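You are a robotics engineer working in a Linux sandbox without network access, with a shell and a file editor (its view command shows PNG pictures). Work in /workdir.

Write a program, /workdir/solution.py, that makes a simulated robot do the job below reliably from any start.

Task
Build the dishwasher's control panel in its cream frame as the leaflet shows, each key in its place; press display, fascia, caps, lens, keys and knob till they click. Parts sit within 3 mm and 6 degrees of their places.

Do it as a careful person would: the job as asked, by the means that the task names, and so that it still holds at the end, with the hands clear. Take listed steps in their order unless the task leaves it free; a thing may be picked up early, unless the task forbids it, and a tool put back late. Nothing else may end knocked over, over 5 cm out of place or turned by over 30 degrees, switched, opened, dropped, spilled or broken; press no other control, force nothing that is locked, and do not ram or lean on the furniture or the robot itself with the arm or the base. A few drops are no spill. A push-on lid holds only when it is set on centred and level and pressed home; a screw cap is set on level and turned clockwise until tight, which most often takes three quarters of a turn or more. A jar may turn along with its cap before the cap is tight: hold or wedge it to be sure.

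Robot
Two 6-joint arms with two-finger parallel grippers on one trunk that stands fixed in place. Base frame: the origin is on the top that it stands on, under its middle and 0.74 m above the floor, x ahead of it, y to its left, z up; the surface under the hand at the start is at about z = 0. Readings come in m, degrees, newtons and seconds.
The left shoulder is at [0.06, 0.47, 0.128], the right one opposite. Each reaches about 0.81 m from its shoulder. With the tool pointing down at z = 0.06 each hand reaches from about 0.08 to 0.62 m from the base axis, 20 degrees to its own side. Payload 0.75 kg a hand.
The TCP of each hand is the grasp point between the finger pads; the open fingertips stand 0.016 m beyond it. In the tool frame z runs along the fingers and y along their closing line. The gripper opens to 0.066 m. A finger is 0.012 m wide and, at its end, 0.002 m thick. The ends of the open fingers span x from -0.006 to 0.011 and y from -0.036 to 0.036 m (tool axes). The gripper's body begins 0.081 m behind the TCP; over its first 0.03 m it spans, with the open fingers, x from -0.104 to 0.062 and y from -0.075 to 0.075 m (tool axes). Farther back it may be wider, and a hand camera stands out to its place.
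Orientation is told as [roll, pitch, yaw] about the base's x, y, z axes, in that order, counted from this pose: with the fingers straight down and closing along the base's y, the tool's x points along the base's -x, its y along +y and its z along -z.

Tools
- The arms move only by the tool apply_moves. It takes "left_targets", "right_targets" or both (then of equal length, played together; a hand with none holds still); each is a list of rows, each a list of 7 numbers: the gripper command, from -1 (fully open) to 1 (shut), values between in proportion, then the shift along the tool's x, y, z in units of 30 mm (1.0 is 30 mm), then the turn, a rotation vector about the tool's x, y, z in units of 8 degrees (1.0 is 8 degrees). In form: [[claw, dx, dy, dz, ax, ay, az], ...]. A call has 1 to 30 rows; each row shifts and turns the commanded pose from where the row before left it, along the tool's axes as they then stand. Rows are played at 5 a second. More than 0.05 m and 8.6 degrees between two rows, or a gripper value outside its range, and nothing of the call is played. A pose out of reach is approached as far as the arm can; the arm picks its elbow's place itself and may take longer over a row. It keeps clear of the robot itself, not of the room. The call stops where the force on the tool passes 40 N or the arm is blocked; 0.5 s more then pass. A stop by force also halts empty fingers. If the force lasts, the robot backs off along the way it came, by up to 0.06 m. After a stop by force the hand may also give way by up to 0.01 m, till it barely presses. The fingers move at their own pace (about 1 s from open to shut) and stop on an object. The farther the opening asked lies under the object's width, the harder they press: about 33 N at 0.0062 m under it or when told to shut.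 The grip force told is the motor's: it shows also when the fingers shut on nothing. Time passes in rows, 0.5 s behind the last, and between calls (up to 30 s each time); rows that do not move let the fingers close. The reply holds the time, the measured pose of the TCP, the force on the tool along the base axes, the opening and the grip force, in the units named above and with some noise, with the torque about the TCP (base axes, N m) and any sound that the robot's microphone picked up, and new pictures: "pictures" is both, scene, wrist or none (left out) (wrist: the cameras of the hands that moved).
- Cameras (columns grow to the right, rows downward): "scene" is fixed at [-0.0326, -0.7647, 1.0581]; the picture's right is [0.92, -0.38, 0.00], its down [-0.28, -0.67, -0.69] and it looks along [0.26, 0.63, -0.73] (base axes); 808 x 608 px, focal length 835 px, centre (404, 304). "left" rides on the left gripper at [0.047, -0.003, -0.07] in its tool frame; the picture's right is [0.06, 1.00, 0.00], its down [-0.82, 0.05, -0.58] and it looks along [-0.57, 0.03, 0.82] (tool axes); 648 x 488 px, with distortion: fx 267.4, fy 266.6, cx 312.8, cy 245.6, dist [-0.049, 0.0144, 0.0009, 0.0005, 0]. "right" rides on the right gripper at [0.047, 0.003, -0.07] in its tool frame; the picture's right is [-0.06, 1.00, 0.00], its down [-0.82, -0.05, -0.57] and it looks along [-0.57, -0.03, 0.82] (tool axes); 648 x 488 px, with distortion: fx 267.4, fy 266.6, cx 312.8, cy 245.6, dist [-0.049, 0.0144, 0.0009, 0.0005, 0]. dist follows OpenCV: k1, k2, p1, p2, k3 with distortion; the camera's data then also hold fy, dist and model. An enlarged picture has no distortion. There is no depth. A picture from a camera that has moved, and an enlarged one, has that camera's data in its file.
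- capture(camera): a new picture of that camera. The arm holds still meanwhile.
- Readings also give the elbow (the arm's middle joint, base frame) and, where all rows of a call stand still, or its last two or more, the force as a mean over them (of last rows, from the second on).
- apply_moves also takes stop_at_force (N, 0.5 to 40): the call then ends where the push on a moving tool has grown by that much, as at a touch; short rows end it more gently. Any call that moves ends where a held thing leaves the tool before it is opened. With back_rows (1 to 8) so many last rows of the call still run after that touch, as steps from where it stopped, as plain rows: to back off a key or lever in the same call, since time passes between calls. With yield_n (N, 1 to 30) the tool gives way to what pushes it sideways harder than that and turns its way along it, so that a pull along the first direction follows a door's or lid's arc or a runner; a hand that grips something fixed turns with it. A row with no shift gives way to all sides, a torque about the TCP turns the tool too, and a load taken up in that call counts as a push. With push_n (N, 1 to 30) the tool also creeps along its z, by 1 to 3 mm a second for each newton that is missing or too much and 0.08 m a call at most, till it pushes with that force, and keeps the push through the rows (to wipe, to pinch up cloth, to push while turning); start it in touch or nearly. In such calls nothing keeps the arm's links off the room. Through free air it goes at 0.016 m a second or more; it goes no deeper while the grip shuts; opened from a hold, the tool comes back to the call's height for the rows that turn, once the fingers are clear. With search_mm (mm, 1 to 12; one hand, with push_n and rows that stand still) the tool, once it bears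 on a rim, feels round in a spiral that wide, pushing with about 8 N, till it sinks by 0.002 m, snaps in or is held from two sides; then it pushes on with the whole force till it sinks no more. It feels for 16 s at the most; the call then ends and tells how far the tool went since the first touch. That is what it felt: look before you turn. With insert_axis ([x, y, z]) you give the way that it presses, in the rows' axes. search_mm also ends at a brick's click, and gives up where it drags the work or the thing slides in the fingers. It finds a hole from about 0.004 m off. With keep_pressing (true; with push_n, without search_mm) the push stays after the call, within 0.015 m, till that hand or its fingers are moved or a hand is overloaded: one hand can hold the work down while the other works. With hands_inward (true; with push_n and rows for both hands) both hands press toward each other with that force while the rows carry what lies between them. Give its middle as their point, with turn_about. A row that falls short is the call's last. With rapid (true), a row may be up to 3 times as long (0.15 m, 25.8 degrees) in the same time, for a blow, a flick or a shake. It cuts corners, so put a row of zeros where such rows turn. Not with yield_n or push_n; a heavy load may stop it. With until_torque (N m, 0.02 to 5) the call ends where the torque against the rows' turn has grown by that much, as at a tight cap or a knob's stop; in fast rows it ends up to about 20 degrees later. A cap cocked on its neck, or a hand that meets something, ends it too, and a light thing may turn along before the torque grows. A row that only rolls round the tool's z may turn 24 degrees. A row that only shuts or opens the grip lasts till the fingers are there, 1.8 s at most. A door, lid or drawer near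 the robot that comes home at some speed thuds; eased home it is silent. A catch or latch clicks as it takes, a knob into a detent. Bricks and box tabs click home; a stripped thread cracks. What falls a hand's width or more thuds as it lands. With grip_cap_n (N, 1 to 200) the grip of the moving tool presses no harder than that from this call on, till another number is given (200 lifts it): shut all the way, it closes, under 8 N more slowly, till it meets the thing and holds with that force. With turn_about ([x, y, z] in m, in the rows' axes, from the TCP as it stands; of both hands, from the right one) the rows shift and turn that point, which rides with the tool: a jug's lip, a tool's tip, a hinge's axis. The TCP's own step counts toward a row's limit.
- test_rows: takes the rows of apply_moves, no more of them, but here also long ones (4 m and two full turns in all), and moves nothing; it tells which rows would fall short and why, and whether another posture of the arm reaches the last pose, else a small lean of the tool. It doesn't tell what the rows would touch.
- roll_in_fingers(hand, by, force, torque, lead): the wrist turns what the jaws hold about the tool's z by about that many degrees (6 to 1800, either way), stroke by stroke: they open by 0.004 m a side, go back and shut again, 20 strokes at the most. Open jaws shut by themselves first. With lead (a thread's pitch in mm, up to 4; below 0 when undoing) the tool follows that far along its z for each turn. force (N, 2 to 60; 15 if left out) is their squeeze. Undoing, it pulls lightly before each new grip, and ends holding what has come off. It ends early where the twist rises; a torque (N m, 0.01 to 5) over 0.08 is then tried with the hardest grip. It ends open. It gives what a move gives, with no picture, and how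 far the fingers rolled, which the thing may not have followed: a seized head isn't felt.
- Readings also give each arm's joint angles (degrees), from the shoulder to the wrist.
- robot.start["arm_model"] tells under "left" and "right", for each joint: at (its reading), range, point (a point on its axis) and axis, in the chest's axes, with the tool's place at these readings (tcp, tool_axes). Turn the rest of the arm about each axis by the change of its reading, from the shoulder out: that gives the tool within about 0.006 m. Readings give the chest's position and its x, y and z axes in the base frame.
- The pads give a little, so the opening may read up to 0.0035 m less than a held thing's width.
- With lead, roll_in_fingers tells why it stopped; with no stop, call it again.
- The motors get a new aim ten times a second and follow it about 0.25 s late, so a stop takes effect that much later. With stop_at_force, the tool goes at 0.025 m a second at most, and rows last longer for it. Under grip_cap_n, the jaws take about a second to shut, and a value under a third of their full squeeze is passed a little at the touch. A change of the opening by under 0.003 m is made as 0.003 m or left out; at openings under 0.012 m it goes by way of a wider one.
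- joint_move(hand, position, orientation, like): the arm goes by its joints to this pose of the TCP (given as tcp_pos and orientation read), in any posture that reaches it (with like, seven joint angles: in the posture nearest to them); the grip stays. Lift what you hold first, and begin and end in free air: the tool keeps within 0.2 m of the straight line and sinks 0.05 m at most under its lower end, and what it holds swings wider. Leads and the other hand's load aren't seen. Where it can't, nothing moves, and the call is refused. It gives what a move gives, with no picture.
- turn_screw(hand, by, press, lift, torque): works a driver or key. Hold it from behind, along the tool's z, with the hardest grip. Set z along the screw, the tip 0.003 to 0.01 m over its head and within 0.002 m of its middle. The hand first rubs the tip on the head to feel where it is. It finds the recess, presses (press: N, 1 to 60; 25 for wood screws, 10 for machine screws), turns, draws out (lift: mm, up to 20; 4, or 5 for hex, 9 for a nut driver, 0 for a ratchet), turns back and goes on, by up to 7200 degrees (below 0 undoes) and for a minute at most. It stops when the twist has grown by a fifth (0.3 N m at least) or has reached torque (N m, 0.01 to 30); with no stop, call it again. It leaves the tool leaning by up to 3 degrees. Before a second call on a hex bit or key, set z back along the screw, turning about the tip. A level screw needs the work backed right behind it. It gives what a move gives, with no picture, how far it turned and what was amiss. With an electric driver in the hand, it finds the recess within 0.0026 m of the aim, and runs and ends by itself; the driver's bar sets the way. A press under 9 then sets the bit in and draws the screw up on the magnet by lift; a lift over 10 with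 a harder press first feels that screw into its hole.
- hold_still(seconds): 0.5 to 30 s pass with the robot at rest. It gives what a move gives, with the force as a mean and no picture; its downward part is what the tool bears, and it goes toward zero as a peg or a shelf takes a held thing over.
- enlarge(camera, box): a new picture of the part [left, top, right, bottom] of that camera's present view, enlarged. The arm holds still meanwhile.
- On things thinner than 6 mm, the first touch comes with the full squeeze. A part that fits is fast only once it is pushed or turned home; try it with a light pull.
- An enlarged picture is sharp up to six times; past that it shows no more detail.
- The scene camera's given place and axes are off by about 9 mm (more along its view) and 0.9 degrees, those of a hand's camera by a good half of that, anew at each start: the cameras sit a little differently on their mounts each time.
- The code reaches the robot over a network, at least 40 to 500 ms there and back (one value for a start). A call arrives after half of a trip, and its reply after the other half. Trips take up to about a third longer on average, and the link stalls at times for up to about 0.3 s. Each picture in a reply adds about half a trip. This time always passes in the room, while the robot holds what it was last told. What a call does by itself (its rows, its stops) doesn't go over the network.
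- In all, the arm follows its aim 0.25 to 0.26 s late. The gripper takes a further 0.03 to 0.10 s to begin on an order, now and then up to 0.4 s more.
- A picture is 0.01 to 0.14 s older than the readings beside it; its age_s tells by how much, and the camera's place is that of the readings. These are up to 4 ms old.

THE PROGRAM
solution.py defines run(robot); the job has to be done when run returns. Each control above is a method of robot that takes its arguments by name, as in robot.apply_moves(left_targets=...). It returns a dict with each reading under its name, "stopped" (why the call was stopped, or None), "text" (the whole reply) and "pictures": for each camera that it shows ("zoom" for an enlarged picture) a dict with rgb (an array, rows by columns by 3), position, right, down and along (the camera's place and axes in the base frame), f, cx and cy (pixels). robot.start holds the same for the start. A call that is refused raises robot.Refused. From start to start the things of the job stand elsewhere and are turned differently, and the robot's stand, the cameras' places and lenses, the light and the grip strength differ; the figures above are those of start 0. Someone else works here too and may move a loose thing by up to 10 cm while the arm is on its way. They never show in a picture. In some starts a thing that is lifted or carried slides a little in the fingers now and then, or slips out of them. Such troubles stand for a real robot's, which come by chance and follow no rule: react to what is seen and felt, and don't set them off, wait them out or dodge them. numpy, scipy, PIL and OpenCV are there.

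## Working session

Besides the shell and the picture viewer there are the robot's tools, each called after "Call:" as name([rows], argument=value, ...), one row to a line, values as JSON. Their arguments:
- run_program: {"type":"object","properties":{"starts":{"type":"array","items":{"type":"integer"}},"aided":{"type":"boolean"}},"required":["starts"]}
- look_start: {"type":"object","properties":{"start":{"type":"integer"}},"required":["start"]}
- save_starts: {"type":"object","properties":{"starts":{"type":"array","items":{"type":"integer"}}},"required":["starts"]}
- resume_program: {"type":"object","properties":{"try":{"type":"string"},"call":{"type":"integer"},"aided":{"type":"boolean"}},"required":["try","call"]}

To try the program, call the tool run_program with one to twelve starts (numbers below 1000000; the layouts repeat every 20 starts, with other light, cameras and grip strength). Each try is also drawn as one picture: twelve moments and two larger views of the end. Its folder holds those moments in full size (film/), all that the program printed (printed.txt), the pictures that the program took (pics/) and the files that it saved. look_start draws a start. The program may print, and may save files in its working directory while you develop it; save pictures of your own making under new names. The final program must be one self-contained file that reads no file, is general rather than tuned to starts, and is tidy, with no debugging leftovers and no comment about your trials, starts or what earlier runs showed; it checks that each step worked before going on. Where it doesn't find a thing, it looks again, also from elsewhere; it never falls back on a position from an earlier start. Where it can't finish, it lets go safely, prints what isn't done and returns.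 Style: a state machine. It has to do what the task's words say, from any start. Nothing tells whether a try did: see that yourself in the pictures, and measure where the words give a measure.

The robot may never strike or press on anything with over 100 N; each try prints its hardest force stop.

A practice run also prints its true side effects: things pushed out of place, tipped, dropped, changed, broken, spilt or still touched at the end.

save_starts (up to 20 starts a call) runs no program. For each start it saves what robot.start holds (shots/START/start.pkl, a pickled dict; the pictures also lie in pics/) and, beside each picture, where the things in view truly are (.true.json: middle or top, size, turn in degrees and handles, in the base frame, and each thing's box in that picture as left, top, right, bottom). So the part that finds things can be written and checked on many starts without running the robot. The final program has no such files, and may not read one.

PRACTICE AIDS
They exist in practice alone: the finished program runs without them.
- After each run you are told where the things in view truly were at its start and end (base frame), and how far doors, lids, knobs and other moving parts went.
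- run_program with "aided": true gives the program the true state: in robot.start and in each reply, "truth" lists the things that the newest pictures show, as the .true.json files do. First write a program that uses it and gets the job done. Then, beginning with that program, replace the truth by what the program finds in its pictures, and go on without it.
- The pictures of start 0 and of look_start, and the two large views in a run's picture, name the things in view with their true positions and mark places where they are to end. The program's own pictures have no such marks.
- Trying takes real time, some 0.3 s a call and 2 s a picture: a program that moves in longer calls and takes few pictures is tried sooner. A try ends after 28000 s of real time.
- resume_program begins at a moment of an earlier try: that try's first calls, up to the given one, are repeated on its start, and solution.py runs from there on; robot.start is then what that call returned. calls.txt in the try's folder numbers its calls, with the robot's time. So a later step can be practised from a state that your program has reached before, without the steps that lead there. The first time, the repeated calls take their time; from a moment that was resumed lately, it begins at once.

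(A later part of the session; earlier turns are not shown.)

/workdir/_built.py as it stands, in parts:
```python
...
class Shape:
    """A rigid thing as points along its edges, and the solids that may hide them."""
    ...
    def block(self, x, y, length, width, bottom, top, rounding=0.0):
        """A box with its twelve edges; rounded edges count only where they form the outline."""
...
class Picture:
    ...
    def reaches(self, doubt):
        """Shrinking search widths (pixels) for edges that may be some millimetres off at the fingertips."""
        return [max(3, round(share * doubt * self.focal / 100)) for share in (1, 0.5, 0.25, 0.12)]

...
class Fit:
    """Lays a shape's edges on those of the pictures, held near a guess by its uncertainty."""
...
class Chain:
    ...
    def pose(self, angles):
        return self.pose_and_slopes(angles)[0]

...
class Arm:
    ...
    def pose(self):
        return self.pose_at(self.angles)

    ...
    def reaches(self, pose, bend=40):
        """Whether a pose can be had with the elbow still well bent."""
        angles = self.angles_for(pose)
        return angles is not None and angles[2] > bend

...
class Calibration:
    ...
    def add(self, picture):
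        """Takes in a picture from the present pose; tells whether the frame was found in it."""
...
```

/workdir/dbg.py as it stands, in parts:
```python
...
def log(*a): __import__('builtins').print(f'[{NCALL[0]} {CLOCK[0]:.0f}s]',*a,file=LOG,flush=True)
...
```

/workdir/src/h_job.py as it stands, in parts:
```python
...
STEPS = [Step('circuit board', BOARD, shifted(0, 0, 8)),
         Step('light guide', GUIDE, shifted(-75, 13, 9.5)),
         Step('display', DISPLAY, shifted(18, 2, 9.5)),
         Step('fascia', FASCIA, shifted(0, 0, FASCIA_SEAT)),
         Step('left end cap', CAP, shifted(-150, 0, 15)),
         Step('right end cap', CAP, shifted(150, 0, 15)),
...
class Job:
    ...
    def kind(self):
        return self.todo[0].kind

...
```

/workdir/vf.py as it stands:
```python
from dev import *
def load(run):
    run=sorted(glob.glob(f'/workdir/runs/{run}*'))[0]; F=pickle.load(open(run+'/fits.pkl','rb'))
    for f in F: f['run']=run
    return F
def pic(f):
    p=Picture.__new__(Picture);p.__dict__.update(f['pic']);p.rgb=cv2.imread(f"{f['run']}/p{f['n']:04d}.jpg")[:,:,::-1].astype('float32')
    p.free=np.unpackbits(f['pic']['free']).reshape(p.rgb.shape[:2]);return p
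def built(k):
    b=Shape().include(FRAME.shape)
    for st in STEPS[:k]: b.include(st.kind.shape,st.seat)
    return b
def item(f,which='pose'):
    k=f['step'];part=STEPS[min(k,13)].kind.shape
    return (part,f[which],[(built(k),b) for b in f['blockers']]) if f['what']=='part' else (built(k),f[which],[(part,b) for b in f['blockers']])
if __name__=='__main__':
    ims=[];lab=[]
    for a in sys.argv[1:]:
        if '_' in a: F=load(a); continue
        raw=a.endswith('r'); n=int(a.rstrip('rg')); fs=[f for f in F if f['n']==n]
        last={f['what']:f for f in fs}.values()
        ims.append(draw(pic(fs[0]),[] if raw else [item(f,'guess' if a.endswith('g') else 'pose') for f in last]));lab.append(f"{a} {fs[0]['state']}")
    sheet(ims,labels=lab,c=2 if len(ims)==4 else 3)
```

```bash
cd /workdir; python3 sm.py 017_start6; python3 sm.py 017_start11; python3 sm.py 017 | grep -E "==|<<|RUB|=0\.|STOP" | grep -v "panel is built" | sed -n '1,200p' | grep -v "start11\|start6" | cut -c1-200; python3 st.py 017; grep -A60 "FIND circuit" runs/017_start11/log.txt | cut -c1-160 | head -64
```

```text
== 017_start6
   circuit b @35 in(0.2,-0.3,1.9)
   light gui @55 m1.2/1.4 in(-1.7,-0.5,1.0)
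   display   @77 m-0.1/1.3 ali-partp92=0.58 in(0.6,0.6,4.3) RUB3.6 RUB1.3 snap(16N z0.1)
   fascia    @114 <<122:the right hand cannot reach [348.  23.  86.]>> <<122:the right hand cannot reach [348.  23.  86.]>> <<122:the right hand cannot reach [348.  23.  86.]>> <<122:the right hand cannot reach [348.  23.  86.]>> <<122:the right hand cannot reach [348.  23.  86.]>> <<125:ry key, Delay key, Start key, dial ring, knob>> end 245s
== 017_start11
   circuit b @35 ali-builtp49=0.32 ali-partp51=0.55 ali-builtp51=0.41 in(-13.4,40.3,5.2) RUB1.1 che-builtp67=0.32 che-partp67=0.31
   light gui @67 <<72:something is in the way of the fingers>> m1.0/1.3 ali-builtp104=0.36 ali-builtp106=0.32 in(2.4,2.4,12.2) RUB11.9 RUB10.7 <<113:it did not go in>> ali-builtp115=0.32 ali-builtp117=0.33 in(3.5,1.1,9.3) RUB8.9 RUB7.8 <<124:it did not go in>> ali-partp126=0.45 ali-builtp126=0.33 ali-builtp128=0.33 in(3.9,1.4,12.3) RUB11.9 RUB10.6 <<134:it did not go in>> ali-builtp136=0.39 ali-builtp138=0.36 in(2.1,1.6,11.3) RUB10.4 RUB9.8 <<145:it did not go in>> <<149:ry key, Delay key, Start key, dial ring, knob>> end 304s
== 017_start10
   circuit b @35 in(0.5,-0.6,5.0) RUB1.0
   light gui @62 m0.9/0.9 in(1.9,0.6,4.3) RUB0.6
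   display   @84 app-partp87=0.65 <<87:the part is not where it was seen>> m-0.2/0.9 in(2.0,0.7,6.0) RUB3.9 RUB2.2 snap(28N z0.6)
   left end  @173 m-2.6/-0.4 in(1.0,0.7,8.8) RUB2.0 snap(29N z1.4)
   right end @209 m-0.9/-0.8 in(-0.4,1.2,8.5) RUB1.9 snap(18N z0.5)
   On/Off ke @283 m-0.5/0.2 ali-partp294=0.43 in(0.2,-0.2,2.2) snap(11N z1.3)
   Half key  @314 m0.8/0.8 in(-1.9,0.6,7.5) RUB3.3 snap(18N z0.6)
   Delay key @388 m0.4/0.4 in(-0.2,-0.2,5.8) RUB4.3 snap(11N z0.3)
   dial ring @456 m-2.0/-1.4 in(-0.8,1.3,4.2) RUB4.3 RUB3.8 <<476:it did not go in>> ali-partp479=0.64 in(-0.7,0.6,1.8)
   knob      @490 m-2.2/-1.5 in(0.4,0.0,5.6) RUB3.2 snap(25N z-1.2)
   circuit b @35 ali-builtp49=0.32 ali-partp51=0.55 ali-builtp51=0.41 in(-13.4,40.3,5.2) RUB1.1 che-builtp67=0.32 che-partp67=0.31
   light gui @67 <<72:something is in the way of the fingers>> m1.0/1.3 ali-builtp104=0.36 ali-builtp106=0.32 in(2.4,2.4,12.2) RUB11.9 RUB10.7 <<113:it did not go in>> ali-builtp115=0.32 ali-builtp117
== 017_start12
   light gui @59 m1.4/1.8 in(0.4,-0.5,3.0) RUB1.1
   fascia    @112 in(-1.3,0.7,3.5) che-builtp139=0.39 snap(24N z-0.1)
   left end  @146 m0.9/3.2 in(-0.2,0.9,6.1) RUB1.3 snap(13N z1.0)
   right end @179 m0.8/1.3 in(0.8,0.3,6.9) RUB1.5 snap(19N z1.0)
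   lens      @215 m2.5/3.1 in(3.7,0.9,6.3) RUB2.1 snap(19N z0.4)
   Dry key   @342 m0.6/1.1 in(-3.5,0.6,7.6) RUB2.1 snap(13N z2.3)
   dial ring @450 m0.2/1.7 in(-0.5,0.9,5.6) RUB2.3 RUB1.6
   knob      @478 m0.6/1.7 in(-1.9,2.6,9.3) RUB9.4 RUB3.8 snap(21N z-0.7)
== 017_start13
   display   @89 m0.5/1.5 in(3.0,1.6,4.0) RUB1.3 snap(14N z0.2)
   fascia    @123 app-partp126=0.23 <<126:the part is not where it was seen>> in(-0.6,-1.2,2.5) snap(24N z0.2)
   right end @214 m0.6/0.8 in(-0.2,0.4,7.9) RUB1.6 snap(27N z0.4)
   On/Off ke @288 m-0.3/0.7 m-0.5/3.4 in(3.1,1.1,5.8) RUB1.8 snap(10N z1.1)
   Half key  @344 m1.0/1.1 m1.3/1.9 in(4.5,1.4,7.5) RUB2.0 snap(12N z1.8)
   Dry key   @395 m0.4/1.1 in(-3.5,0.1,7.3) RUB2.1 snap(10N z1.7)
   Delay key @433 m0.6/1.0 in(0.3,-0.5,4.9) RUB4.6 snap(9N z1.9)
   Start key @467 m-1.1/0.9 in(-1.2,0.6,6.0) RUB2.1 snap(10N z0.2)
   dial ring @504 m-0.7/1.1 in(-1.2,0.1,4.3) RUB0.1
   display   @77 m-0.1/1.3 ali-partp92=0.58 in(0.6,0.6,4.3) RUB3.6 RUB1.3 snap(16N z0.1)
   fascia    @114 <<122:the right hand cannot reach [348.  23.  86.]>> <<122:the right hand cannot reach [348.  23.  86.]>> <<122:the right hand cannot reach [348.  23.  86.]>> <<122:the right hand ca
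== 017_start7
   left end  @141 m0.2/2.7 in(1.9,1.2,7.0) RUB6.8 RUB1.7 snap(20N z1.6)
   dial ring @453 m0.2/1.5 in(-1.9,0.9,4.6) RUB-0.4
== 017_start8
   fascia    @112 in(-0.2,0.6,4.0) RUB1.6 snap(26N z1.4)
   right end @182 m2.1/2.6 in(-0.6,0.4,9.3) snap RUB0.9
   lens      @208 m1.8/3.0 in(-0.2,0.7,5.0) RUB3.9 snap(25N z0.9)
   Dry key   @334 m1.7/1.7 app-partp351=0.27 <<351:the part is not where it was seen>> m1.1/1.6 in(0.1,-0.6,1.8) snap(16N z0.9)
   dial ring @485 m1.1/2.5 in(-0.0,-0.2,2.3) RUB0.2
== 017_start9
   fascia    @115 ali-partp128=0.30 in(-1.1,0.1,1.5) che-builtp137=0.57 snap(24N z-0.3)
   Half key  @303 m0.4/0.7 m1.7/5.1 ali-partp337=0.65 in(2.4,0.9,7.6) RUB3.0 snap(11N z1.3)
   Dry key   @358 m0.5/1.0 in(0.1,0.8,6.2) RUB1.5 snap(14N z2.0)
   dial ring @467 m-0.9/0.3 in(-0.6,0.3,4.9) RUB0.1
   knob      @492 m-0.3/0.4 in(-2.9,1.2,8.6) RUB2.3 snap(26N z-0.8)
kind: est-true uvz, held xyz pitch, share | sd | final true uvz yaw | sd | mat seen felt
circuit 8 [-0.0  0.0  0.2 -0.1  0.0  0.1  0.7  0.9] [0.6 0.5 0.2] | [-0.8  6.9 -0.4  0.0] [ 2.5 17.1  1.2  0.0] 
light g 11 [-2.1 -5.9  0.4  0.2  0.1  1.4  0.0  1.0] [2.3 7.7 0.9] | [0.1 0.0 0.0 0.0] [0.6 1.1 0.0 0.0] [1.2 1.5]
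display 7 [-0.8  0.1  0.1  0.3  0.0 -1.1 -0.2  1.0] [2.1 0.3 0.3] | [-0.3  0.0  0.4 -0.1] [0.5 0.0 0.0 0.3] [0.3 1.4]
fascia  6 [-0.2 -0.0 -0.9  0.0  0.0 -0.7  0.1  0.9] [0.7 0.5 0.3] | [0.0 0.0 0.4 0.0] [0.0 0.0 0.0 0.0] 
cap     12 [ 0.1  0.0  0.9  0.0 -0.0 -0.3 -0.2  1.0] [0.7 0.3 0.3] | [-0.1  0.0  0.0 -0.2] [0.5 0.6 0.0 0.4] [0.2 1.4]
lens    6 [-0.1 -0.2  0.1  0.4  0.0 -0.7 -0.2  1.0] [0.4 0.3 0.2] | [0.0 0.0 0.0 0.0] [0.0 0.0 0.0 0.0] [1.3 2.2]
key     30 [-0.0 -0.1  0.6  0.4 -0.0 -0.9  0.1  1.0] [0.5 0.5 0.4] | [ 0.0  0.1  0.0 -0.0] [0.0 0.3 0.0 0.3] [0.3 1.4]
dial ri 7 [ 0.5 -0.1  0.3 -0.2  0.0 -0.4  0.6  1.0] [1.2 0.5 0.3] | [-0.3  0.7 -0.4  0.2] [0.5 0.5 0.0 0.4] [-0.3  1.0]
knob    6 [-0.1 -0.6  0.2 -0.2 -0.0 -0.2 -0.3  0.9] [0.6 0.6 0.2] | [-0.3  0.3  0.0 -1.0] [0.8 0.8 0.0 1.4] [0.3 1.2]
[35 72s] FIND circuit board left
[35 72s] APPROACH circuit board left
[37 80s]    TRUE -220.0 130.0 foot 0.0 top 40.0 yaw -0.0 tilt 0
[37 80s]    fit part p37 n=717 share=0.99 moved [-0.48 -0.04  0.99  0.14  0.08  0.17] strain 0.8
[37 80s] GRASP circuit board left
[45 92s] BRING circuit board left
[47 95s]    TRUE 0.0 55.0 foot 26.0 top 68.0 yaw -0.0 tilt 1
[47 95s]    fit part p47 n=640 share=0.93 moved [ 0.15  0.01  0.06  0.01 -0.13 -0.02] strain 0.3
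[47 95s]    fit built p47 n=253 share=0.96 moved [ 0.12  0.05  0.09  0.2  -0.03  0.01] strain 0.4
[47 95s]    EST [ 0.4  55.37 27.27  0.36  0.22 -0.07] held [ 1.03  0.01 -0.6   0.15 -0.01 -0.02]
[48 97s] ALIGN circuit board left
[49 97s]    TRUE -11.0 46.0 foot 29.0 top 76.0 yaw 1.0 tilt 2
[49 97s]    fit part p49 n=640 share=0.96 moved [-0.15  0.08  0.02 -0.07  1.89 -0.65] strain 9.4
[49 97s]    fit part p49 n=639 share=0.98 moved [-0.19  0.05  0.12 -0.38  2.27 -0.65] strain 1.3
[49 97s]    fit built p49 n=178 share=0.32 moved [ 0.4   0.34  0.07  0.   -0.03 -0.  ] strain 1.0
[49 97s]    EST [-12.1   43.12  32.69   2.21   1.03   0.52] held [ 0.84  0.06 -0.48 -0.22  2.26 -0.66]
[50 100s]    play 9  [-11.46  47.99  22.84   3.69  -1.99   0.49] F [ 18.5 -11.6   7.8] open 45
[51 100s]    TRUE -10.0 49.0 foot 19.0 top 67.0 yaw -0.0 tilt 3
[51 100s]    fit part p51 n=643 share=0.55 moved [ 0.53 -0.02  0.05 -0.13  0.17  0.34] strain 2.6
[51 100s]    fit part p51 n=637 share=0.98 moved [-0.12 -0.01  0.01 -0.87  3.19 -0.27] strain 1.4
[51 100s]    fit built p51 n=198 share=0.41 moved [ 0.29 -0.39  0.6   0.02  0.03  0.01] strain 1.5
[51 100s]    EST [-11.58  47.98  22.84   2.81   1.2    0.31] held [ 0.72  0.04 -0.46 -1.08  5.46 -0.92]
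[52 102s]    play 5  [-12.27  46.56  20.47   3.36  -1.7    0.49] F [16.4 -7.2  6. ] open 45
[53 103s]    play 5  [-12.46  45.68  19.31   3.06  -1.59   0.56] F [12.7 -3.4  3.4] open 45
[54 105s]    play 5  [-14.36  41.55  11.23   2.25  -0.44   0.95] F [14.2 -6.6  1.8] open 45
[55 106s]    play 5  [-14.79  39.91  10.23   2.14  -0.32   1.05] F [13.2 -6.7  2.2] open 45
[56 108s]    play 5  [-14.69  40.01  10.03   2.14  -0.32   1.05] F [11.3 -2.4 -1.7] open 45
[57 110s]    play 5  [-14.69  40.01   9.93   2.14  -0.32   1.05] F [10.9 -1.5 -0.8] open 45
[58 111s]    play 5  [-14.69  40.05   9.72   2.24  -0.42   1.07] F [11.5 -1.6 -1.5] open 45
[59 113s]    play 5  [-14.69  40.05   9.72   2.24  -0.42   1.07] F [14.  -7.   0.1] open 45
[59 113s] INSERT circuit board left
[60 117s]    play 18  [-13.44  40.28   5.16   2.36  -0.81   1.07] F [ 9.3  2.3 -0.5] open 45
[61 123s]    play 26  [-14.68  35.78   1.09   1.64   0.13   1.35] F [ 8.9  3.  -3.4] open 45
[62 126s]    play 16  [-14.28  36.03  -0.22   1.74   0.03   1.38] F [ 7.4  2.8 -1.9] open 45
[63 127s]    play 1  [-14.26  35.94  -0.01   1.74  -0.07   1.39] F [-2.2  2.3 -0.8] open 45
[64 128s]    play 2  [-15.12  39.1    0.49   1.85  -0.28   1.52] F [ 0.5 -2.4  1.2] open 51
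[65 130s]    play 5  [-17.19  39.54   6.55   2.87  -5.25   2.29] F [-1.1  2.5 -1.3] open 51
[65 130s] CHECK circuit board left
[67 132s]    TRUE -7.1 52.1 foot -8.0 top 41.0 yaw 0.0 tilt 2
[67 132s]    fit built p67 n=485 share=0.32 moved [ 0.13 -0.68  0.56  0.01 -0.01 -0.22] strain 2.1
[67 132s]    fit part p67 n=685 share=0.31 moved [-0.24  0.31  7.96 -0.47  4.43 -0.34] strain 4.1
[67 132s] FIND light guide left
[67 132s] APPROACH light guide left
[69 141s]    TRUE -268.2 34.0 foot -9.5 top 2.5 yaw 0.0 tilt 0
[69 141s]    fit part p69 n=111 share=0.88 moved [ 1.   -1.34  0.21  0.   -0.01 -2.52] strain 1.0
[69 141s] GRASP light guide left
[72 146s] PRINT light guide: something is in the way of the fingers
[72 146s] RECOVER light guide left
[74 148s] SEARCH light guide left
[76 152s]    LOST [-267.18   36.98   -3.5 ] [0.096, 0.009, 0.012] [0.022, 0.034] -89.0 0
[78 154s]    LOST [-267.18   36.98   -3.5 ] [0.096, 0.009, 0.012] [0.022, 0.034] -89.0 0
[80 156s]    LOST [-267.18   36.98   -3.5 ] [0.096, 0.009, 0.012] [0.022, 0.034] -89.0 0
[82 158s]    LOST [-267.18   36.98   -3.5 ] [0.096, 0.009, 0.012] [0.022, 0.034] -89.0 0
[85 164s]    LOST [-267.18   36.98   -3.5 ] [0.096, 0.009, 0.012] [0.022, 0.034] -89.0 0
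[87 166s]    LOST [-267.18   36.98   -3.5 ] [0.096, 0.009, 0.012] [0.022, 0.034] -89.0 0
[89 169s]    LOST [-267.18   36.98   -3.5 ] [0.096, 0.009, 0.012] [0.022, 0.034] -89.0 0
[91 171s]    LOST [-267.18   36.98   -3.5 ] [0.096, 0.009, 0.012] [0.022, 0.034] -89.0 0
[91 171s] FIND light guide right
[91 171s] APPROACH light guide right
[94 187s]    TRUE -267.2 37.0 foot -9.5 top 2.5 yaw 0.0 tilt 0
[94 187s]    fit part p94 n=206 share=1.00 moved [-0.91  0.32  0.98  0.    0.02 -0.2 ] strain 0.7
```

```bash
cd /workdir && ls runs/017_start11/film | head -20; sed -n '44,52p' runs/017_start11/calls.txt | cut -c1-300; python3 vf.py 017_start11 47 49 51; python3 - <<'E'
import cv2,glob
fs=sorted(glob.glob('/workdir/runs/017_start11/film/*'))
a=cv2.imread('/workdir/v/a.png'); b=[cv2.resize(cv2.imread(f),(648,488)) for f in (fs[3],fs[4],fs[5])]
import numpy as np
cv2.imwrite('/workdir/v/a.png',np.vstack([a,np.hstack(b)]))
E
```

```text
00_0s.png
01_22s.png
02_46s.png
03_70s.png
04_92s.png
05_110s.png
06_127s.png
07_161s.png
08_193s.png
09_227s.png
10_270s.png
11_304s.png
44 90.3 s apply_moves
45 91.7 s apply_moves
46 94.9 s apply_moves
47 95.0 s capture
48 97.1 s apply_moves
49 97.1 s capture
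50 99.8 s apply_moves
51 99.8 s capture
52 101.6 s apply_moves
```

View /workdir/v/a.png

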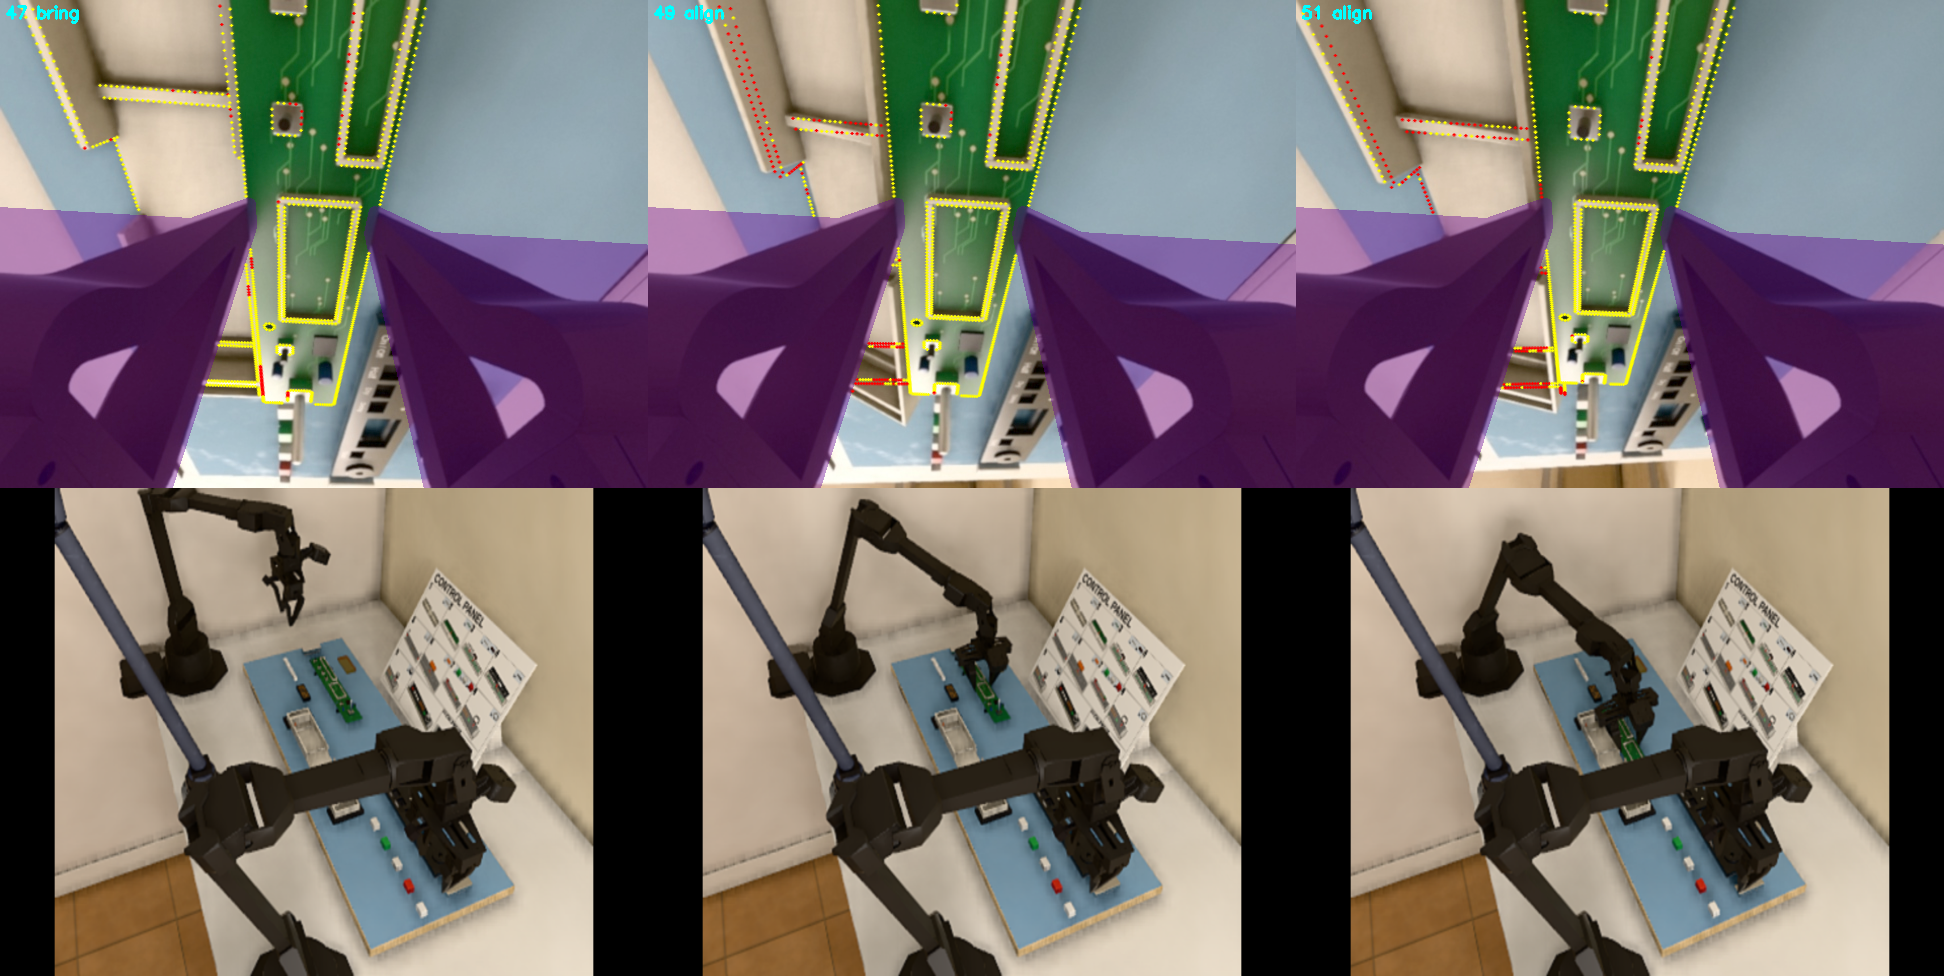

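```bash
cd /workdir && cat > st2.py <<'E'
import sys,re,glob,numpy as np,collections
np.set_printoptions(precision=1,suppress=True,linewidth=200,floatmode='fixed')
H=['circuit board','light guide','display','fascia','cap','lens','key','dial ring','knob']
num=lambda s:[float(x) for x in re.findall(r'-?\d+\.?\d*',s)]
Z=collections.defaultdict(list);C=collections.defaultdict(list)
for d in [d for a in sys.argv[1:] for d in sorted(glob.glob(f'runs/{a}*')) if 'start11' not in d]:
    mat=None;est=None;snap=False;prev=None;lost=False
    for l in open(d+'/log.txt'):
        m=re.match(r'\[(\d+) (\d+)s\] +(\w+)(.*)',l)
        if not m: continue
        n,t,k,rest=m.groups(); rest=rest.strip()
        if k=='FIND': nm=rest.rsplit(' ',1)[0]; kind=next((h for h in H if nm.endswith(h)),None); snap=False
        if k=='SAYS' and 'snap' in rest: snap=True
        if k=='MAT': mat=num(rest)[:2]
        if k=='EST': est=num(rest)
        if k=='PRINT' and 'not where' in rest: print(d[5:],nm,'moved to',T)
        if k=='TRUE': T=rest
        if k=='INSERT' and mat and '017' in d: Z[kind].append([est[8]+mat[1]-mat[0],est[8]]); mat=None
        if k=='fit' and 'part' in rest and state=='CHECK': v=num(rest.split('share=')[1]); C[kind,snap].append(v[:7])
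        if k.isupper() and k not in('TRUE','EST','MAT','SAYS','PRINT','LOST'): state=k
for k in H:
    if Z[k]: a=np.array(Z[k]); print(k,'true-seen, true-felt',a.mean(0),a.std(0),a.min(0),a.max(0))
for k in H:
    for s in (False,True):
        if C[k,s]: a=np.array(C[k,s]); print(k[:7].ljust(7),int(s),len(a),'share %.2f %.2f'%(a[:,0].mean(),a[:,0].min()),'min',a[:,1:].min(0),'max',a[:,1:].max(0))
E
python3 st2.py 016 017
```

```text
016_start1 Delay key moved to -26.0 1.0 foot 0.0 top 14.0 yaw -0.0 tilt 0
016_start2 right end cap moved to -300.0 -1.0 foot 0.0 top 17.0 yaw -0.0 tilt 0
016_start2 right end cap moved to -300.0 -1.0 foot 0.0 top 17.0 yaw -0.0 tilt 0
016_start2 right end cap moved to -300.0 -1.0 foot 0.0 top 17.0 yaw -0.0 tilt 0
016_start2 right end cap moved to -300.0 -1.0 foot 0.0 top 17.0 yaw -0.0 tilt 0
016_start2 right end cap moved to -300.0 -1.0 foot 0.0 top 17.0 yaw -0.0 tilt 0
016_start3 right end cap moved to 246.0 130.0 foot -15.0 top 2.0 yaw -0.0 tilt 0
016_start4 right end cap moved to 246.0 129.0 foot -15.0 top 2.0 yaw -0.0 tilt 0
016_start4 right end cap moved to 246.0 129.0 foot -15.0 top 2.0 yaw -0.0 tilt 0
016_start4 right end cap moved to 246.0 129.0 foot -15.0 top 2.0 yaw -0.0 tilt 0
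016_start4 right end cap moved to 246.0 129.0 foot -15.0 top 2.0 yaw -0.0 tilt 0
016_start4 right end cap moved to 246.0 129.0 foot -15.0 top 2.0 yaw -0.0 tilt 0
016_start5 left end cap moved to -247.0 190.0 foot -15.0 top 2.0 yaw -0.0 tilt 0
017_start10 display moved to -254.0 43.0 foot -9.5 top 1.5 yaw -0.0 tilt 0
017_start13 fascia moved to 145.0 101.0 foot -16.5 top 3.5 yaw -0.0 tilt 0
017_start8 Dry key moved to -26.0 0.0 foot 0.0 top 14.0 yaw -1.0 tilt 0
light guide true-seen, true-felt [ 0.1 -0.2] [0.4 0.4] [-0.4 -0.9] [0.8 0.4]
display true-seen, true-felt [-0.1 -1.1] [0.3 0.2] [-0.5 -1.6] [ 0.5 -0.9]
cap true-seen, true-felt [ 0.9 -0.3] [1.2 0.5] [-0.9 -1.0] [2.9 0.4]
lens true-seen, true-felt [ 0.2 -0.7] [0.7 0.7] [-0.4 -1.4] [1.7 0.5]
key true-seen, true-felt [ 0.4 -0.9] [1.3 1.1] [-2.6 -4.1] [3.1 0.6]
dial ring true-seen, true-felt [ 0.7 -0.6] [0.9 1.0] [-1.3 -2.7] [1.5 0.5]
knob true-seen, true-felt [ 0.6 -0.2] [1.5 1.4] [-1.3 -2.0] [3.2 2.5]
circuit 0 12 share 0.98 0.92 min [-0.7 -0.5  0.2 -0.1  0.1 -0.2] max [0.6 0.6 0.4 0.2 0.2 0.2]
light g 0 12 share 1.00 1.00 min [-0.3 -0.6 -0.1 -0.4 -0.6 -0.5] max [0.3 0.7 1.2 0.3 0.7 0.4]
display 0 12 share 0.97 0.91 min [-0.8 -0.5 -1.7 -0.2 -0.3 -0.3] max [0.3 0.3 1.2 0.5 1.8 0.1]
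display 1 12 share 0.98 0.96 min [-0.6 -0.5 -2.0 -0.3 -0.3 -0.1] max [0.2 0.2 0.6 0.5 1.8 0.2]
fascia  0 11 share 0.91 0.85 min [-1.6 -1.0  0.3 -0.5 -0.1 -0.4] max [1.4 1.4 3.4 0.1 0.9 0.1]
fascia  1 11 share 0.91 0.87 min [-1.1 -1.0 -1.8 -0.3 -0.2 -0.2] max [0.8 1.2 0.4 0.1 0.7 0.1]
cap     0 19 share 0.86 0.56 min [-1.0 -0.6  0.2 -0.6 -1.2 -0.5] max [1.1 0.5 4.3 1.0 2.0 0.6]
cap     1 20 share 0.92 0.53 min [-0.8 -0.4 -0.7 -0.5 -0.9 -0.3] max [1.0 0.3 1.7 0.5 2.2 0.1]
lens    0 9 share 0.98 0.94 min [-0.9 -0.1 -0.1 -0.1 -0.5 -0.2] max [0.2 0.2 1.9 0.3 1.2 0.3]
lens    1 9 share 0.97 0.82 min [-0.5 -0.1 -0.5 -0.2 -0.4 -0.1] max [ 0.2  0.2 -0.2  0.1  1.5  0.6]
key     0 44 share 1.00 0.97 min [-0.1 -0.2  1.0 -0.2 -0.1 -0.1] max [0.2 0.3 3.5 0.2 0.3 0.1]
key     1 45 share 1.00 0.93 min [-0.1 -0.1  0.1 -0.1 -0.1 -0.1] max [0.2 0.1 2.3 0.1 0.3 0.2]
dial ri 0 9 share 0.98 0.92 min [-0.1 -0.7 -1.2 -0.3 -0.2  0.0] max [0.6 0.5 0.8 0.2 0.7 0.0]
knob    0 9 share 0.82 0.71 min [-0.5 -1.0  1.2 -0.4 -0.6 -0.0] max [ 0.7  0.9  2.7  0.7  1.3 -0.0]
knob    1 9 share 0.81 0.59 min [-0.6 -0.9 -1.4 -0.3 -2.1 -0.0] max [ 0.5  0.7  0.9  0.7  0.6 -0.0]
```

```bash
cd /workdir && grep -E "FIND|fit part" runs/017_start10/log.txt | sed -n '/Half key/,/Dry key/p' | head -5 | cut -c1-100; python3 vf.py 017_start10 87r 87 317r 017_start6 92 017_start10 326r 294r 2>&1 | tail -1
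```

```text
[314 535s] FIND Half key right
[316 543s]    fit part p316 n=56 share=1.00 moved [ 0.22 -0.11  0.78 -0.1  -0.    1.65] strain 0.8
[325 556s]    fit part p325 n=20 share=1.00 moved [-0.16 -0.18 -0.    0.07 -0.01 -0.04] strain 0.6
[328 558s]    fit part p328 n=20 share=1.00 moved [-0.01 -0.01 -0.02 -0.01 -0.   -0.  ] strain 0.1
[344 584s]    fit part p344 n=31 share=1.00 moved [-0.04 -0.11  1.29  0.05 -0.04  0.01] strain 0.5
IndexError: list index out of range
```

```bash
cd /workdir && python3 vf.py 017_start10 87 316r 325 017_start6 92 017_start13 290r 017_start9 337
```

```text
Traceback (most recent call last):
  File "/workdir/vf.py", line 22, in <module>
    ims.append(draw(pic(fs[0]),[] if raw else [item(f,'guess' if a.endswith('g') else 'pose') for f in last]));lab.append(f"{a} {fs[0]['state']}")
                        ~~^^^
IndexError: list index out of range
```

View /workdir/v/a.png

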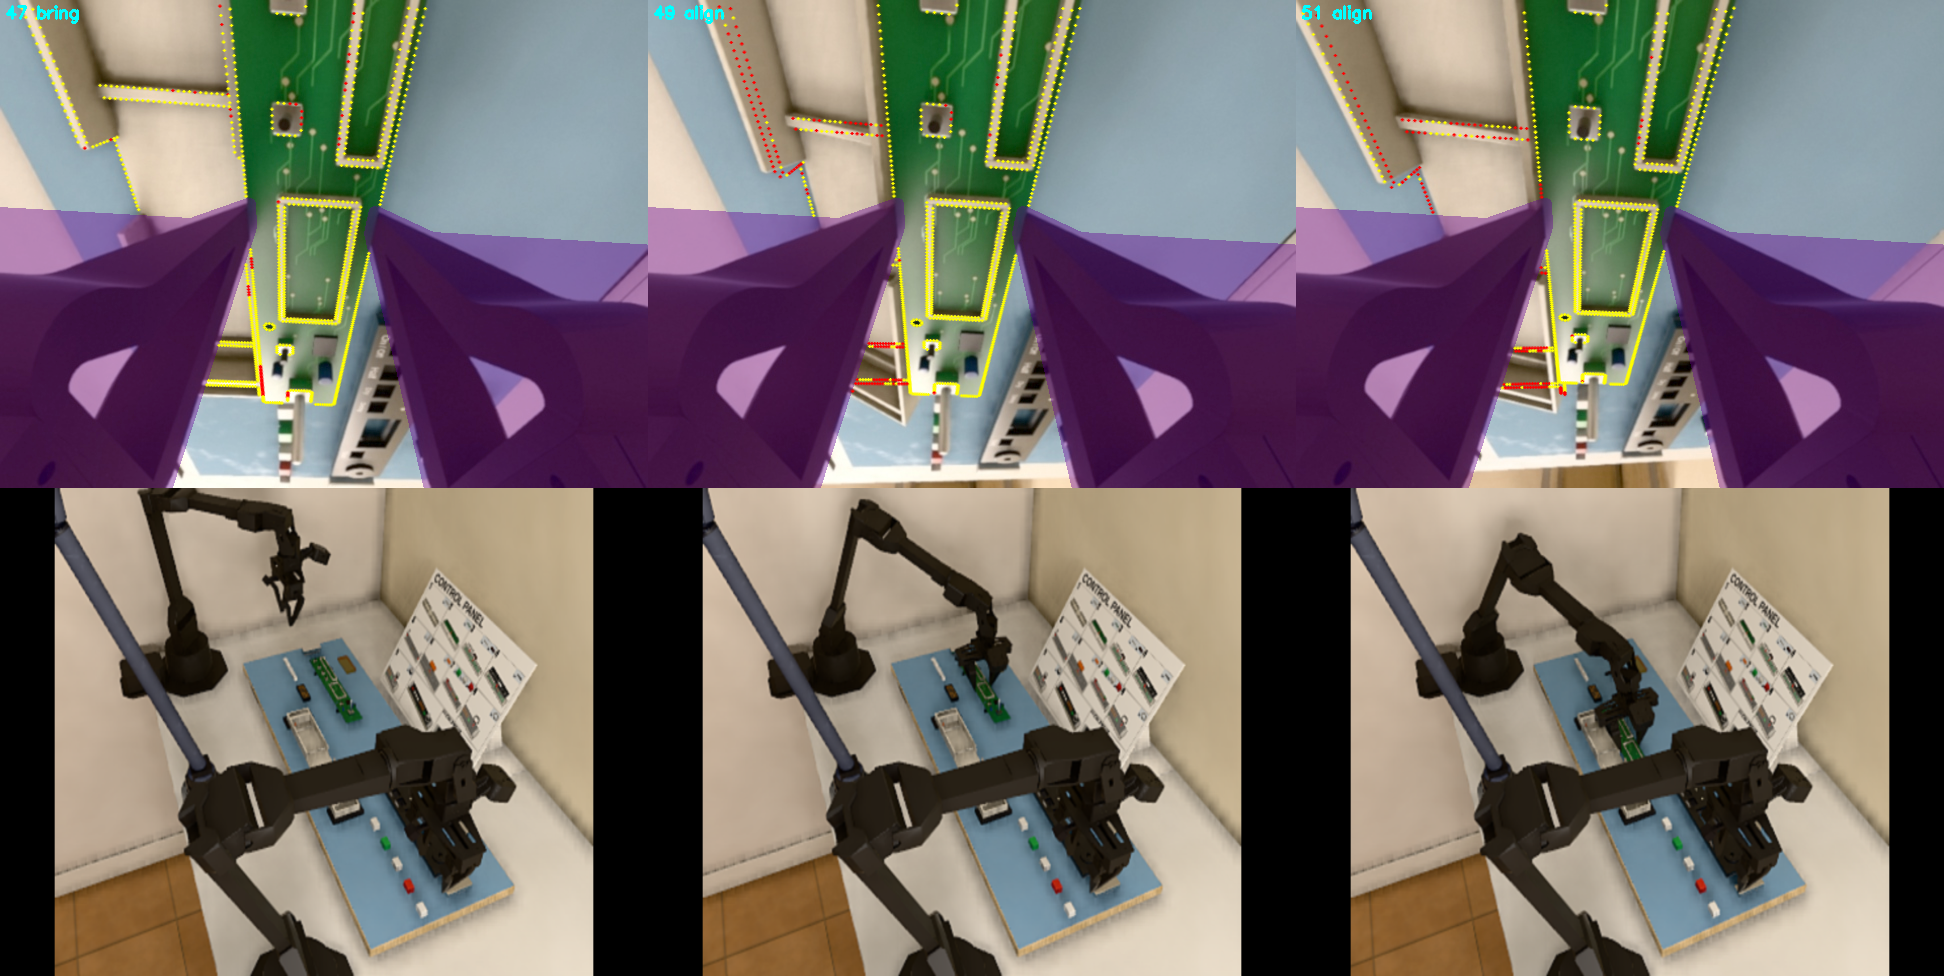

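```bash
cd /workdir && python3 vf.py 017_start10 87 316r 325 017_start6 92 && python3 -c "
import cv2; a=cv2.imread('v/a.png'); cv2.imwrite('v/b.png',a)"
```

```text
(no output)
```

View /workdir/v/b.png

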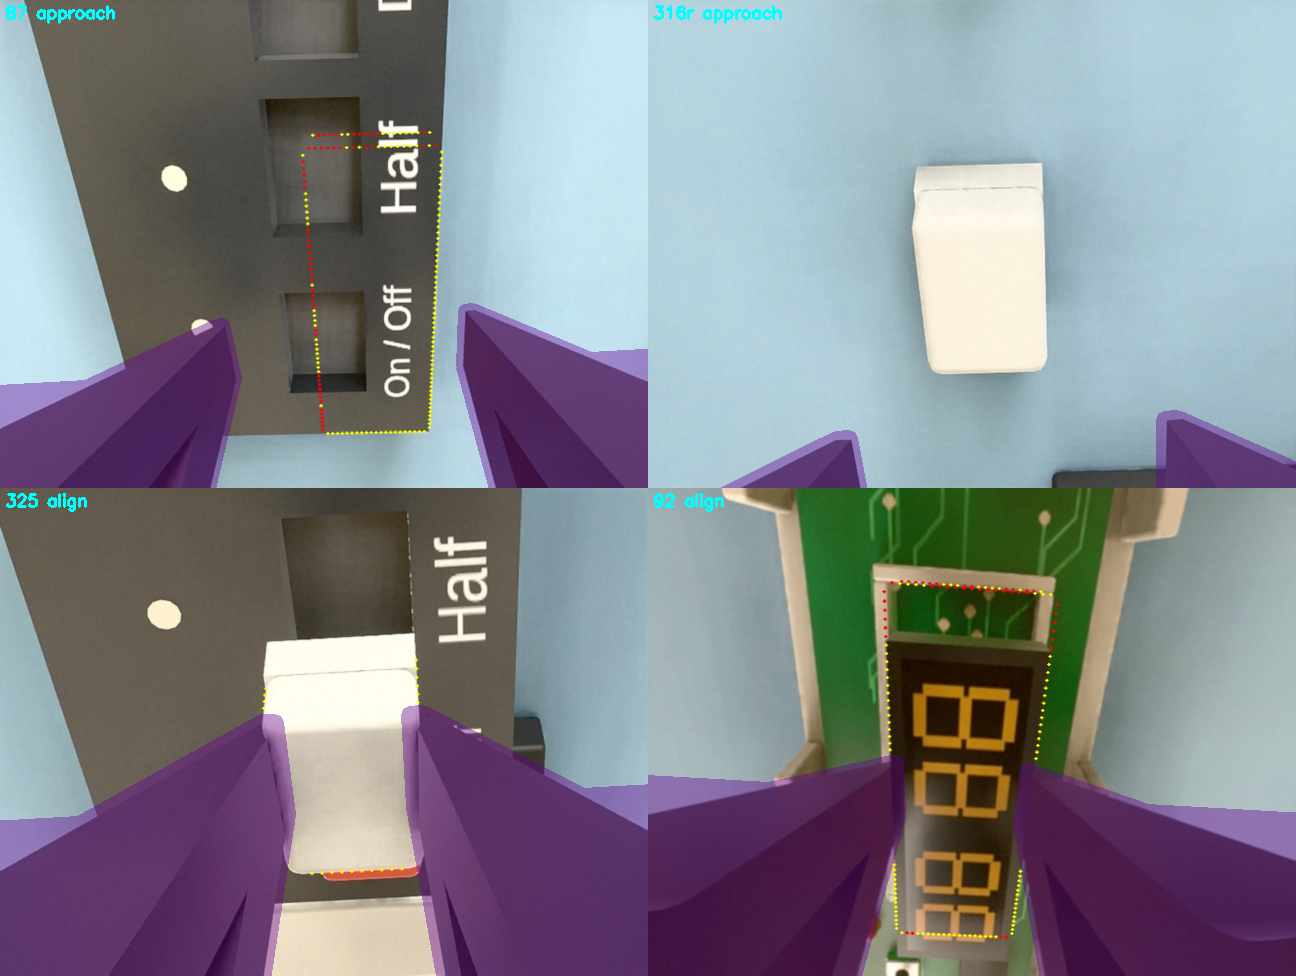

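```bash
cd /workdir && cat > t19.py <<'E'
from vf import *
from multiprocessing import Pool
def key(L,W,z0,r,Lu,Wu):
    s=Shape(1.0); s.block(0,0,L,W,z0,7,0.01); s.block(0,0,Lu,Wu,5,14,r); return s
S=[];H=[]
for run in ['017_start%d'%i for i in (7,8,9,10,12,13)]:
    F=load(run); seen=set()
    for f in F:
        if f['step'] in(7,9,11) and f['what']=='part' and f['share']>0.8 and (f['step'],f['state']) not in seen and f['state'] in('approach','align') and abs(f['guess'][2,3])<99:
            seen.add((f['step'],f['state'])); (S if f['state']=='approach' else H).append((f,pic(f)))
def ev(par):
    sh=key(*par); R=[];Q=[]
    for f,p in S:
        fit=Fit([p],sh,f['guess'],(3,3,1.5,0.4,0.4,3),p.reaches(1.5),start=f['pose']); R.append([fit.share,fit.pose[2,3]-22,fit.count])
    for f,p in H:
        fit=Fit([p],sh,f['pose'],(1.5,0.4,1.5,0.3,0.3,0.7),p.reaches(1.0)); Q.append([fit.share,*fit.change[[0,2,4]],fit.count])
    R=np.array(R);Q=np.array(Q); return R[:,0].mean()+Q[:,0].mean(),par,R.mean(0),R.std(0)[1],Q.mean(0),Q.std(0)[1:3]
if __name__=='__main__':
    P=[(20,14,z0,r,Lu,Wu) for z0 in(0,0.5,1) for r in(1.2,1.5,2) for Lu,Wu in((20,14),(19.8,13.8))]
    for r in sorted(Pool(2).map(ev,P),key=lambda r:-r[0])[:8]: print('%.2f'%r[0],*r[1:])
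    import collections; D=collections.defaultdict(list)
    for run in ['017_start%d'%i for i in (7,8,9,10,12,13)]:
        for f in load(run): D[f['what'],f['state'],STEPS[min(13,f['step'])].kind.name[:5] if f['what']=='part' else f['step']==3].append((f['share'],f['count']))
    for k,v in sorted(D.items(),key=str):
        if k[1] in('approach',) or k[0]=='built': print(k,len(v),[f'{a:.2f}/{b}' for a,b in sorted(v)[:5]],min(b for a,b in v))
E
OMP_NUM_THREADS=1 timeout 550 python3 t19.py
```

```text
1.88 (20, 14, 1, 2, 19.8, 13.8) [ 0.91  0.35 61.18] 1.336543278841624 [ 0.97  0.16  0.18 -0.   38.67] [0.42 0.45]
1.87 (20, 14, 1, 1.5, 19.8, 13.8) [ 0.9  -0.11 65.24] 1.1019865527124684 [ 0.97  0.14 -0.28 -0.   39.83] [0.55 0.47]
1.86 (20, 14, 1, 1.2, 20, 14) [ 0.91 -0.45 77.29] 0.5260995914420776 [ 0.96  0.02 -0.93 -0.01 40.61] [0.79 0.43]
1.85 (20, 14, 1, 1.2, 19.8, 13.8) [ 0.88 -0.34 62.  ] 0.9322348290139224 [ 0.97  0.09 -0.6  -0.01 39.22] [0.66 0.46]
1.85 (20, 14, 1, 1.5, 20, 14) [ 0.88 -0.18 75.35] 0.5533007970264318 [ 0.96  0.09 -0.52 -0.01 41.06] [0.63 0.45]
1.84 (20, 14, 0.5, 2, 19.8, 13.8) [ 0.89 -0.04 61.18] 1.2414787707937536 [ 0.95 -0.1  -0.06 -0.01 38.44] [0.59 0.44]
1.83 (20, 14, 0.5, 2, 20, 14) [ 0.88 -0.01 71.24] 0.6833345829470641 [ 0.95 -0.1  -0.22 -0.01 40.5 ] [0.61 0.43]
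1.83 (20, 14, 1, 2, 20, 14) [ 0.86  0.26 71.47] 0.8786860054261426 [ 0.97  0.17  0.02  0.   40.67] [0.46 0.47]
('built', 'align', False) 158 ['0.73/607', '0.76/564', '0.76/599', '0.77/610', '0.77/608'] 168
('built', 'align', True) 12 ['0.73/133', '0.83/192', '0.84/159', '0.89/189', '0.91/164'] 112
('built', 'bring', False) 6 ['0.93/253', '0.95/190', '0.95/257', '0.96/317', '0.98/225'] 190
('built', 'bring', True) 6 ['0.87/378', '0.89/385', '0.92/369', '0.92/318', '0.93/462'] 315
('built', 'check', False) 136 ['0.79/864', '0.82/850', '0.83/853', '0.83/864', '0.84/849'] 280
('built', 'check', True) 12 ['0.39/28', '0.57/49', '0.86/21', '0.90/49', '0.90/21'] 21
('part', 'approach', 'circu') 6 ['0.97/738', '0.98/682', '0.98/686', '0.99/676', '0.99/695'] 676
('part', 'approach', 'dial ') 6 ['0.77/244', '0.86/244', '0.86/244', '0.87/244', '0.88/244'] 244
('part', 'approach', 'displ') 7 ['0.65/173', '0.92/173', '0.94/173', '0.95/173', '0.95/173'] 119
('part', 'approach', 'end c') 12 ['0.94/192', '0.96/192', '0.96/192', '0.97/192', '0.97/192'] 192
('part', 'approach', 'fasci') 7 ['0.23/699', '0.92/733', '0.93/761', '0.94/763', '0.95/730'] 699
('part', 'approach', 'knob') 6 ['0.78/175', '0.98/182', '0.98/184', '0.99/180', '0.99/184'] 175
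('part', 'approach', 'lens') 6 ['0.87/217', '1.00/217', '1.00/217', '1.00/217', '1.00/217'] 217
('part', 'approach', 'light') 6 ['0.75/227', '1.00/111', '1.00/198', '1.00/206', '1.00/206'] 111
('part', 'approach', 'optio') 28 ['0.27/63', '1.00/53', '1.00/53', '1.00/53', '1.00/54'] 53
('part', 'approach', 'power') 11 ['0.72/54', '0.90/63', '0.98/54', '1.00/53', '1.00/53'] 53
('part', 'approach', 'start') 6 ['0.83/59', '0.89/63', '0.95/66', '1.00/54', '1.00/54'] 54
```

```bash
cd /workdir && sed -i 's/P=\[(20,14,z0.*/P=[(L,W,z0,r,20,14) for z0 in(0,1) for r in(1.2,1.5,1.9) for L,W in((19.6,13.6),(19.2,13.6),(19.4,14),(19,14),(19.8,13.8))]/; /import collections/,$d' t19.py && OMP_NUM_THREADS=1 timeout 550 python3 t19.py
```

```text
1.81 (19.8, 13.8, 1, 1.9, 20, 14) [ 0.86  0.67 94.53] 0.5800193226143648 [ 0.95  0.22  0.26 -0.01 49.  ] [0.32 0.43]
1.80 (19, 14, 0, 1.9, 20, 14) [ 0.89  0.71 79.59] 0.6915503545297212 [ 0.91  0.1   0.13 -0.01 50.44] [0.59 0.61]
1.79 (19.4, 14, 0, 1.9, 20, 14) [ 0.89  0.45 79.18] 0.5098824455209533 [ 0.9  -0.04 -0.08  0.01 49.22] [0.61 0.55]
1.77 (19.4, 14, 1, 1.9, 20, 14) [ 0.9   0.85 77.  ] 0.5999820450171061 [ 0.87  0.24  0.4   0.01 47.94] [0.34 0.45]
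1.70 (19.4, 14, 0, 1.5, 20, 14) [ 0.85 -0.1  82.94] 0.7267599516605875 [ 0.85 -0.13 -0.71 -0.01 50.22] [0.82 0.51]
1.66 (19.8, 13.8, 0, 1.2, 20, 14) [ 0.86 -0.91 85.  ] 0.7529817358359654 [ 0.8  -0.27 -1.43 -0.01 51.11] [1.36 1.09]
1.64 (19.8, 13.8, 1, 1.5, 20, 14) [ 0.87  0.1  91.29] 0.4940082003213313 [ 0.77  0.12 -0.39 -0.01 50.5 ] [0.54 0.45]
1.64 (19.4, 14, 1, 1.5, 20, 14) [ 0.8   0.45 81.71] 0.6598744025698327 [ 0.84  0.19 -0.01 -0.   48.94] [0.36 0.46]
```

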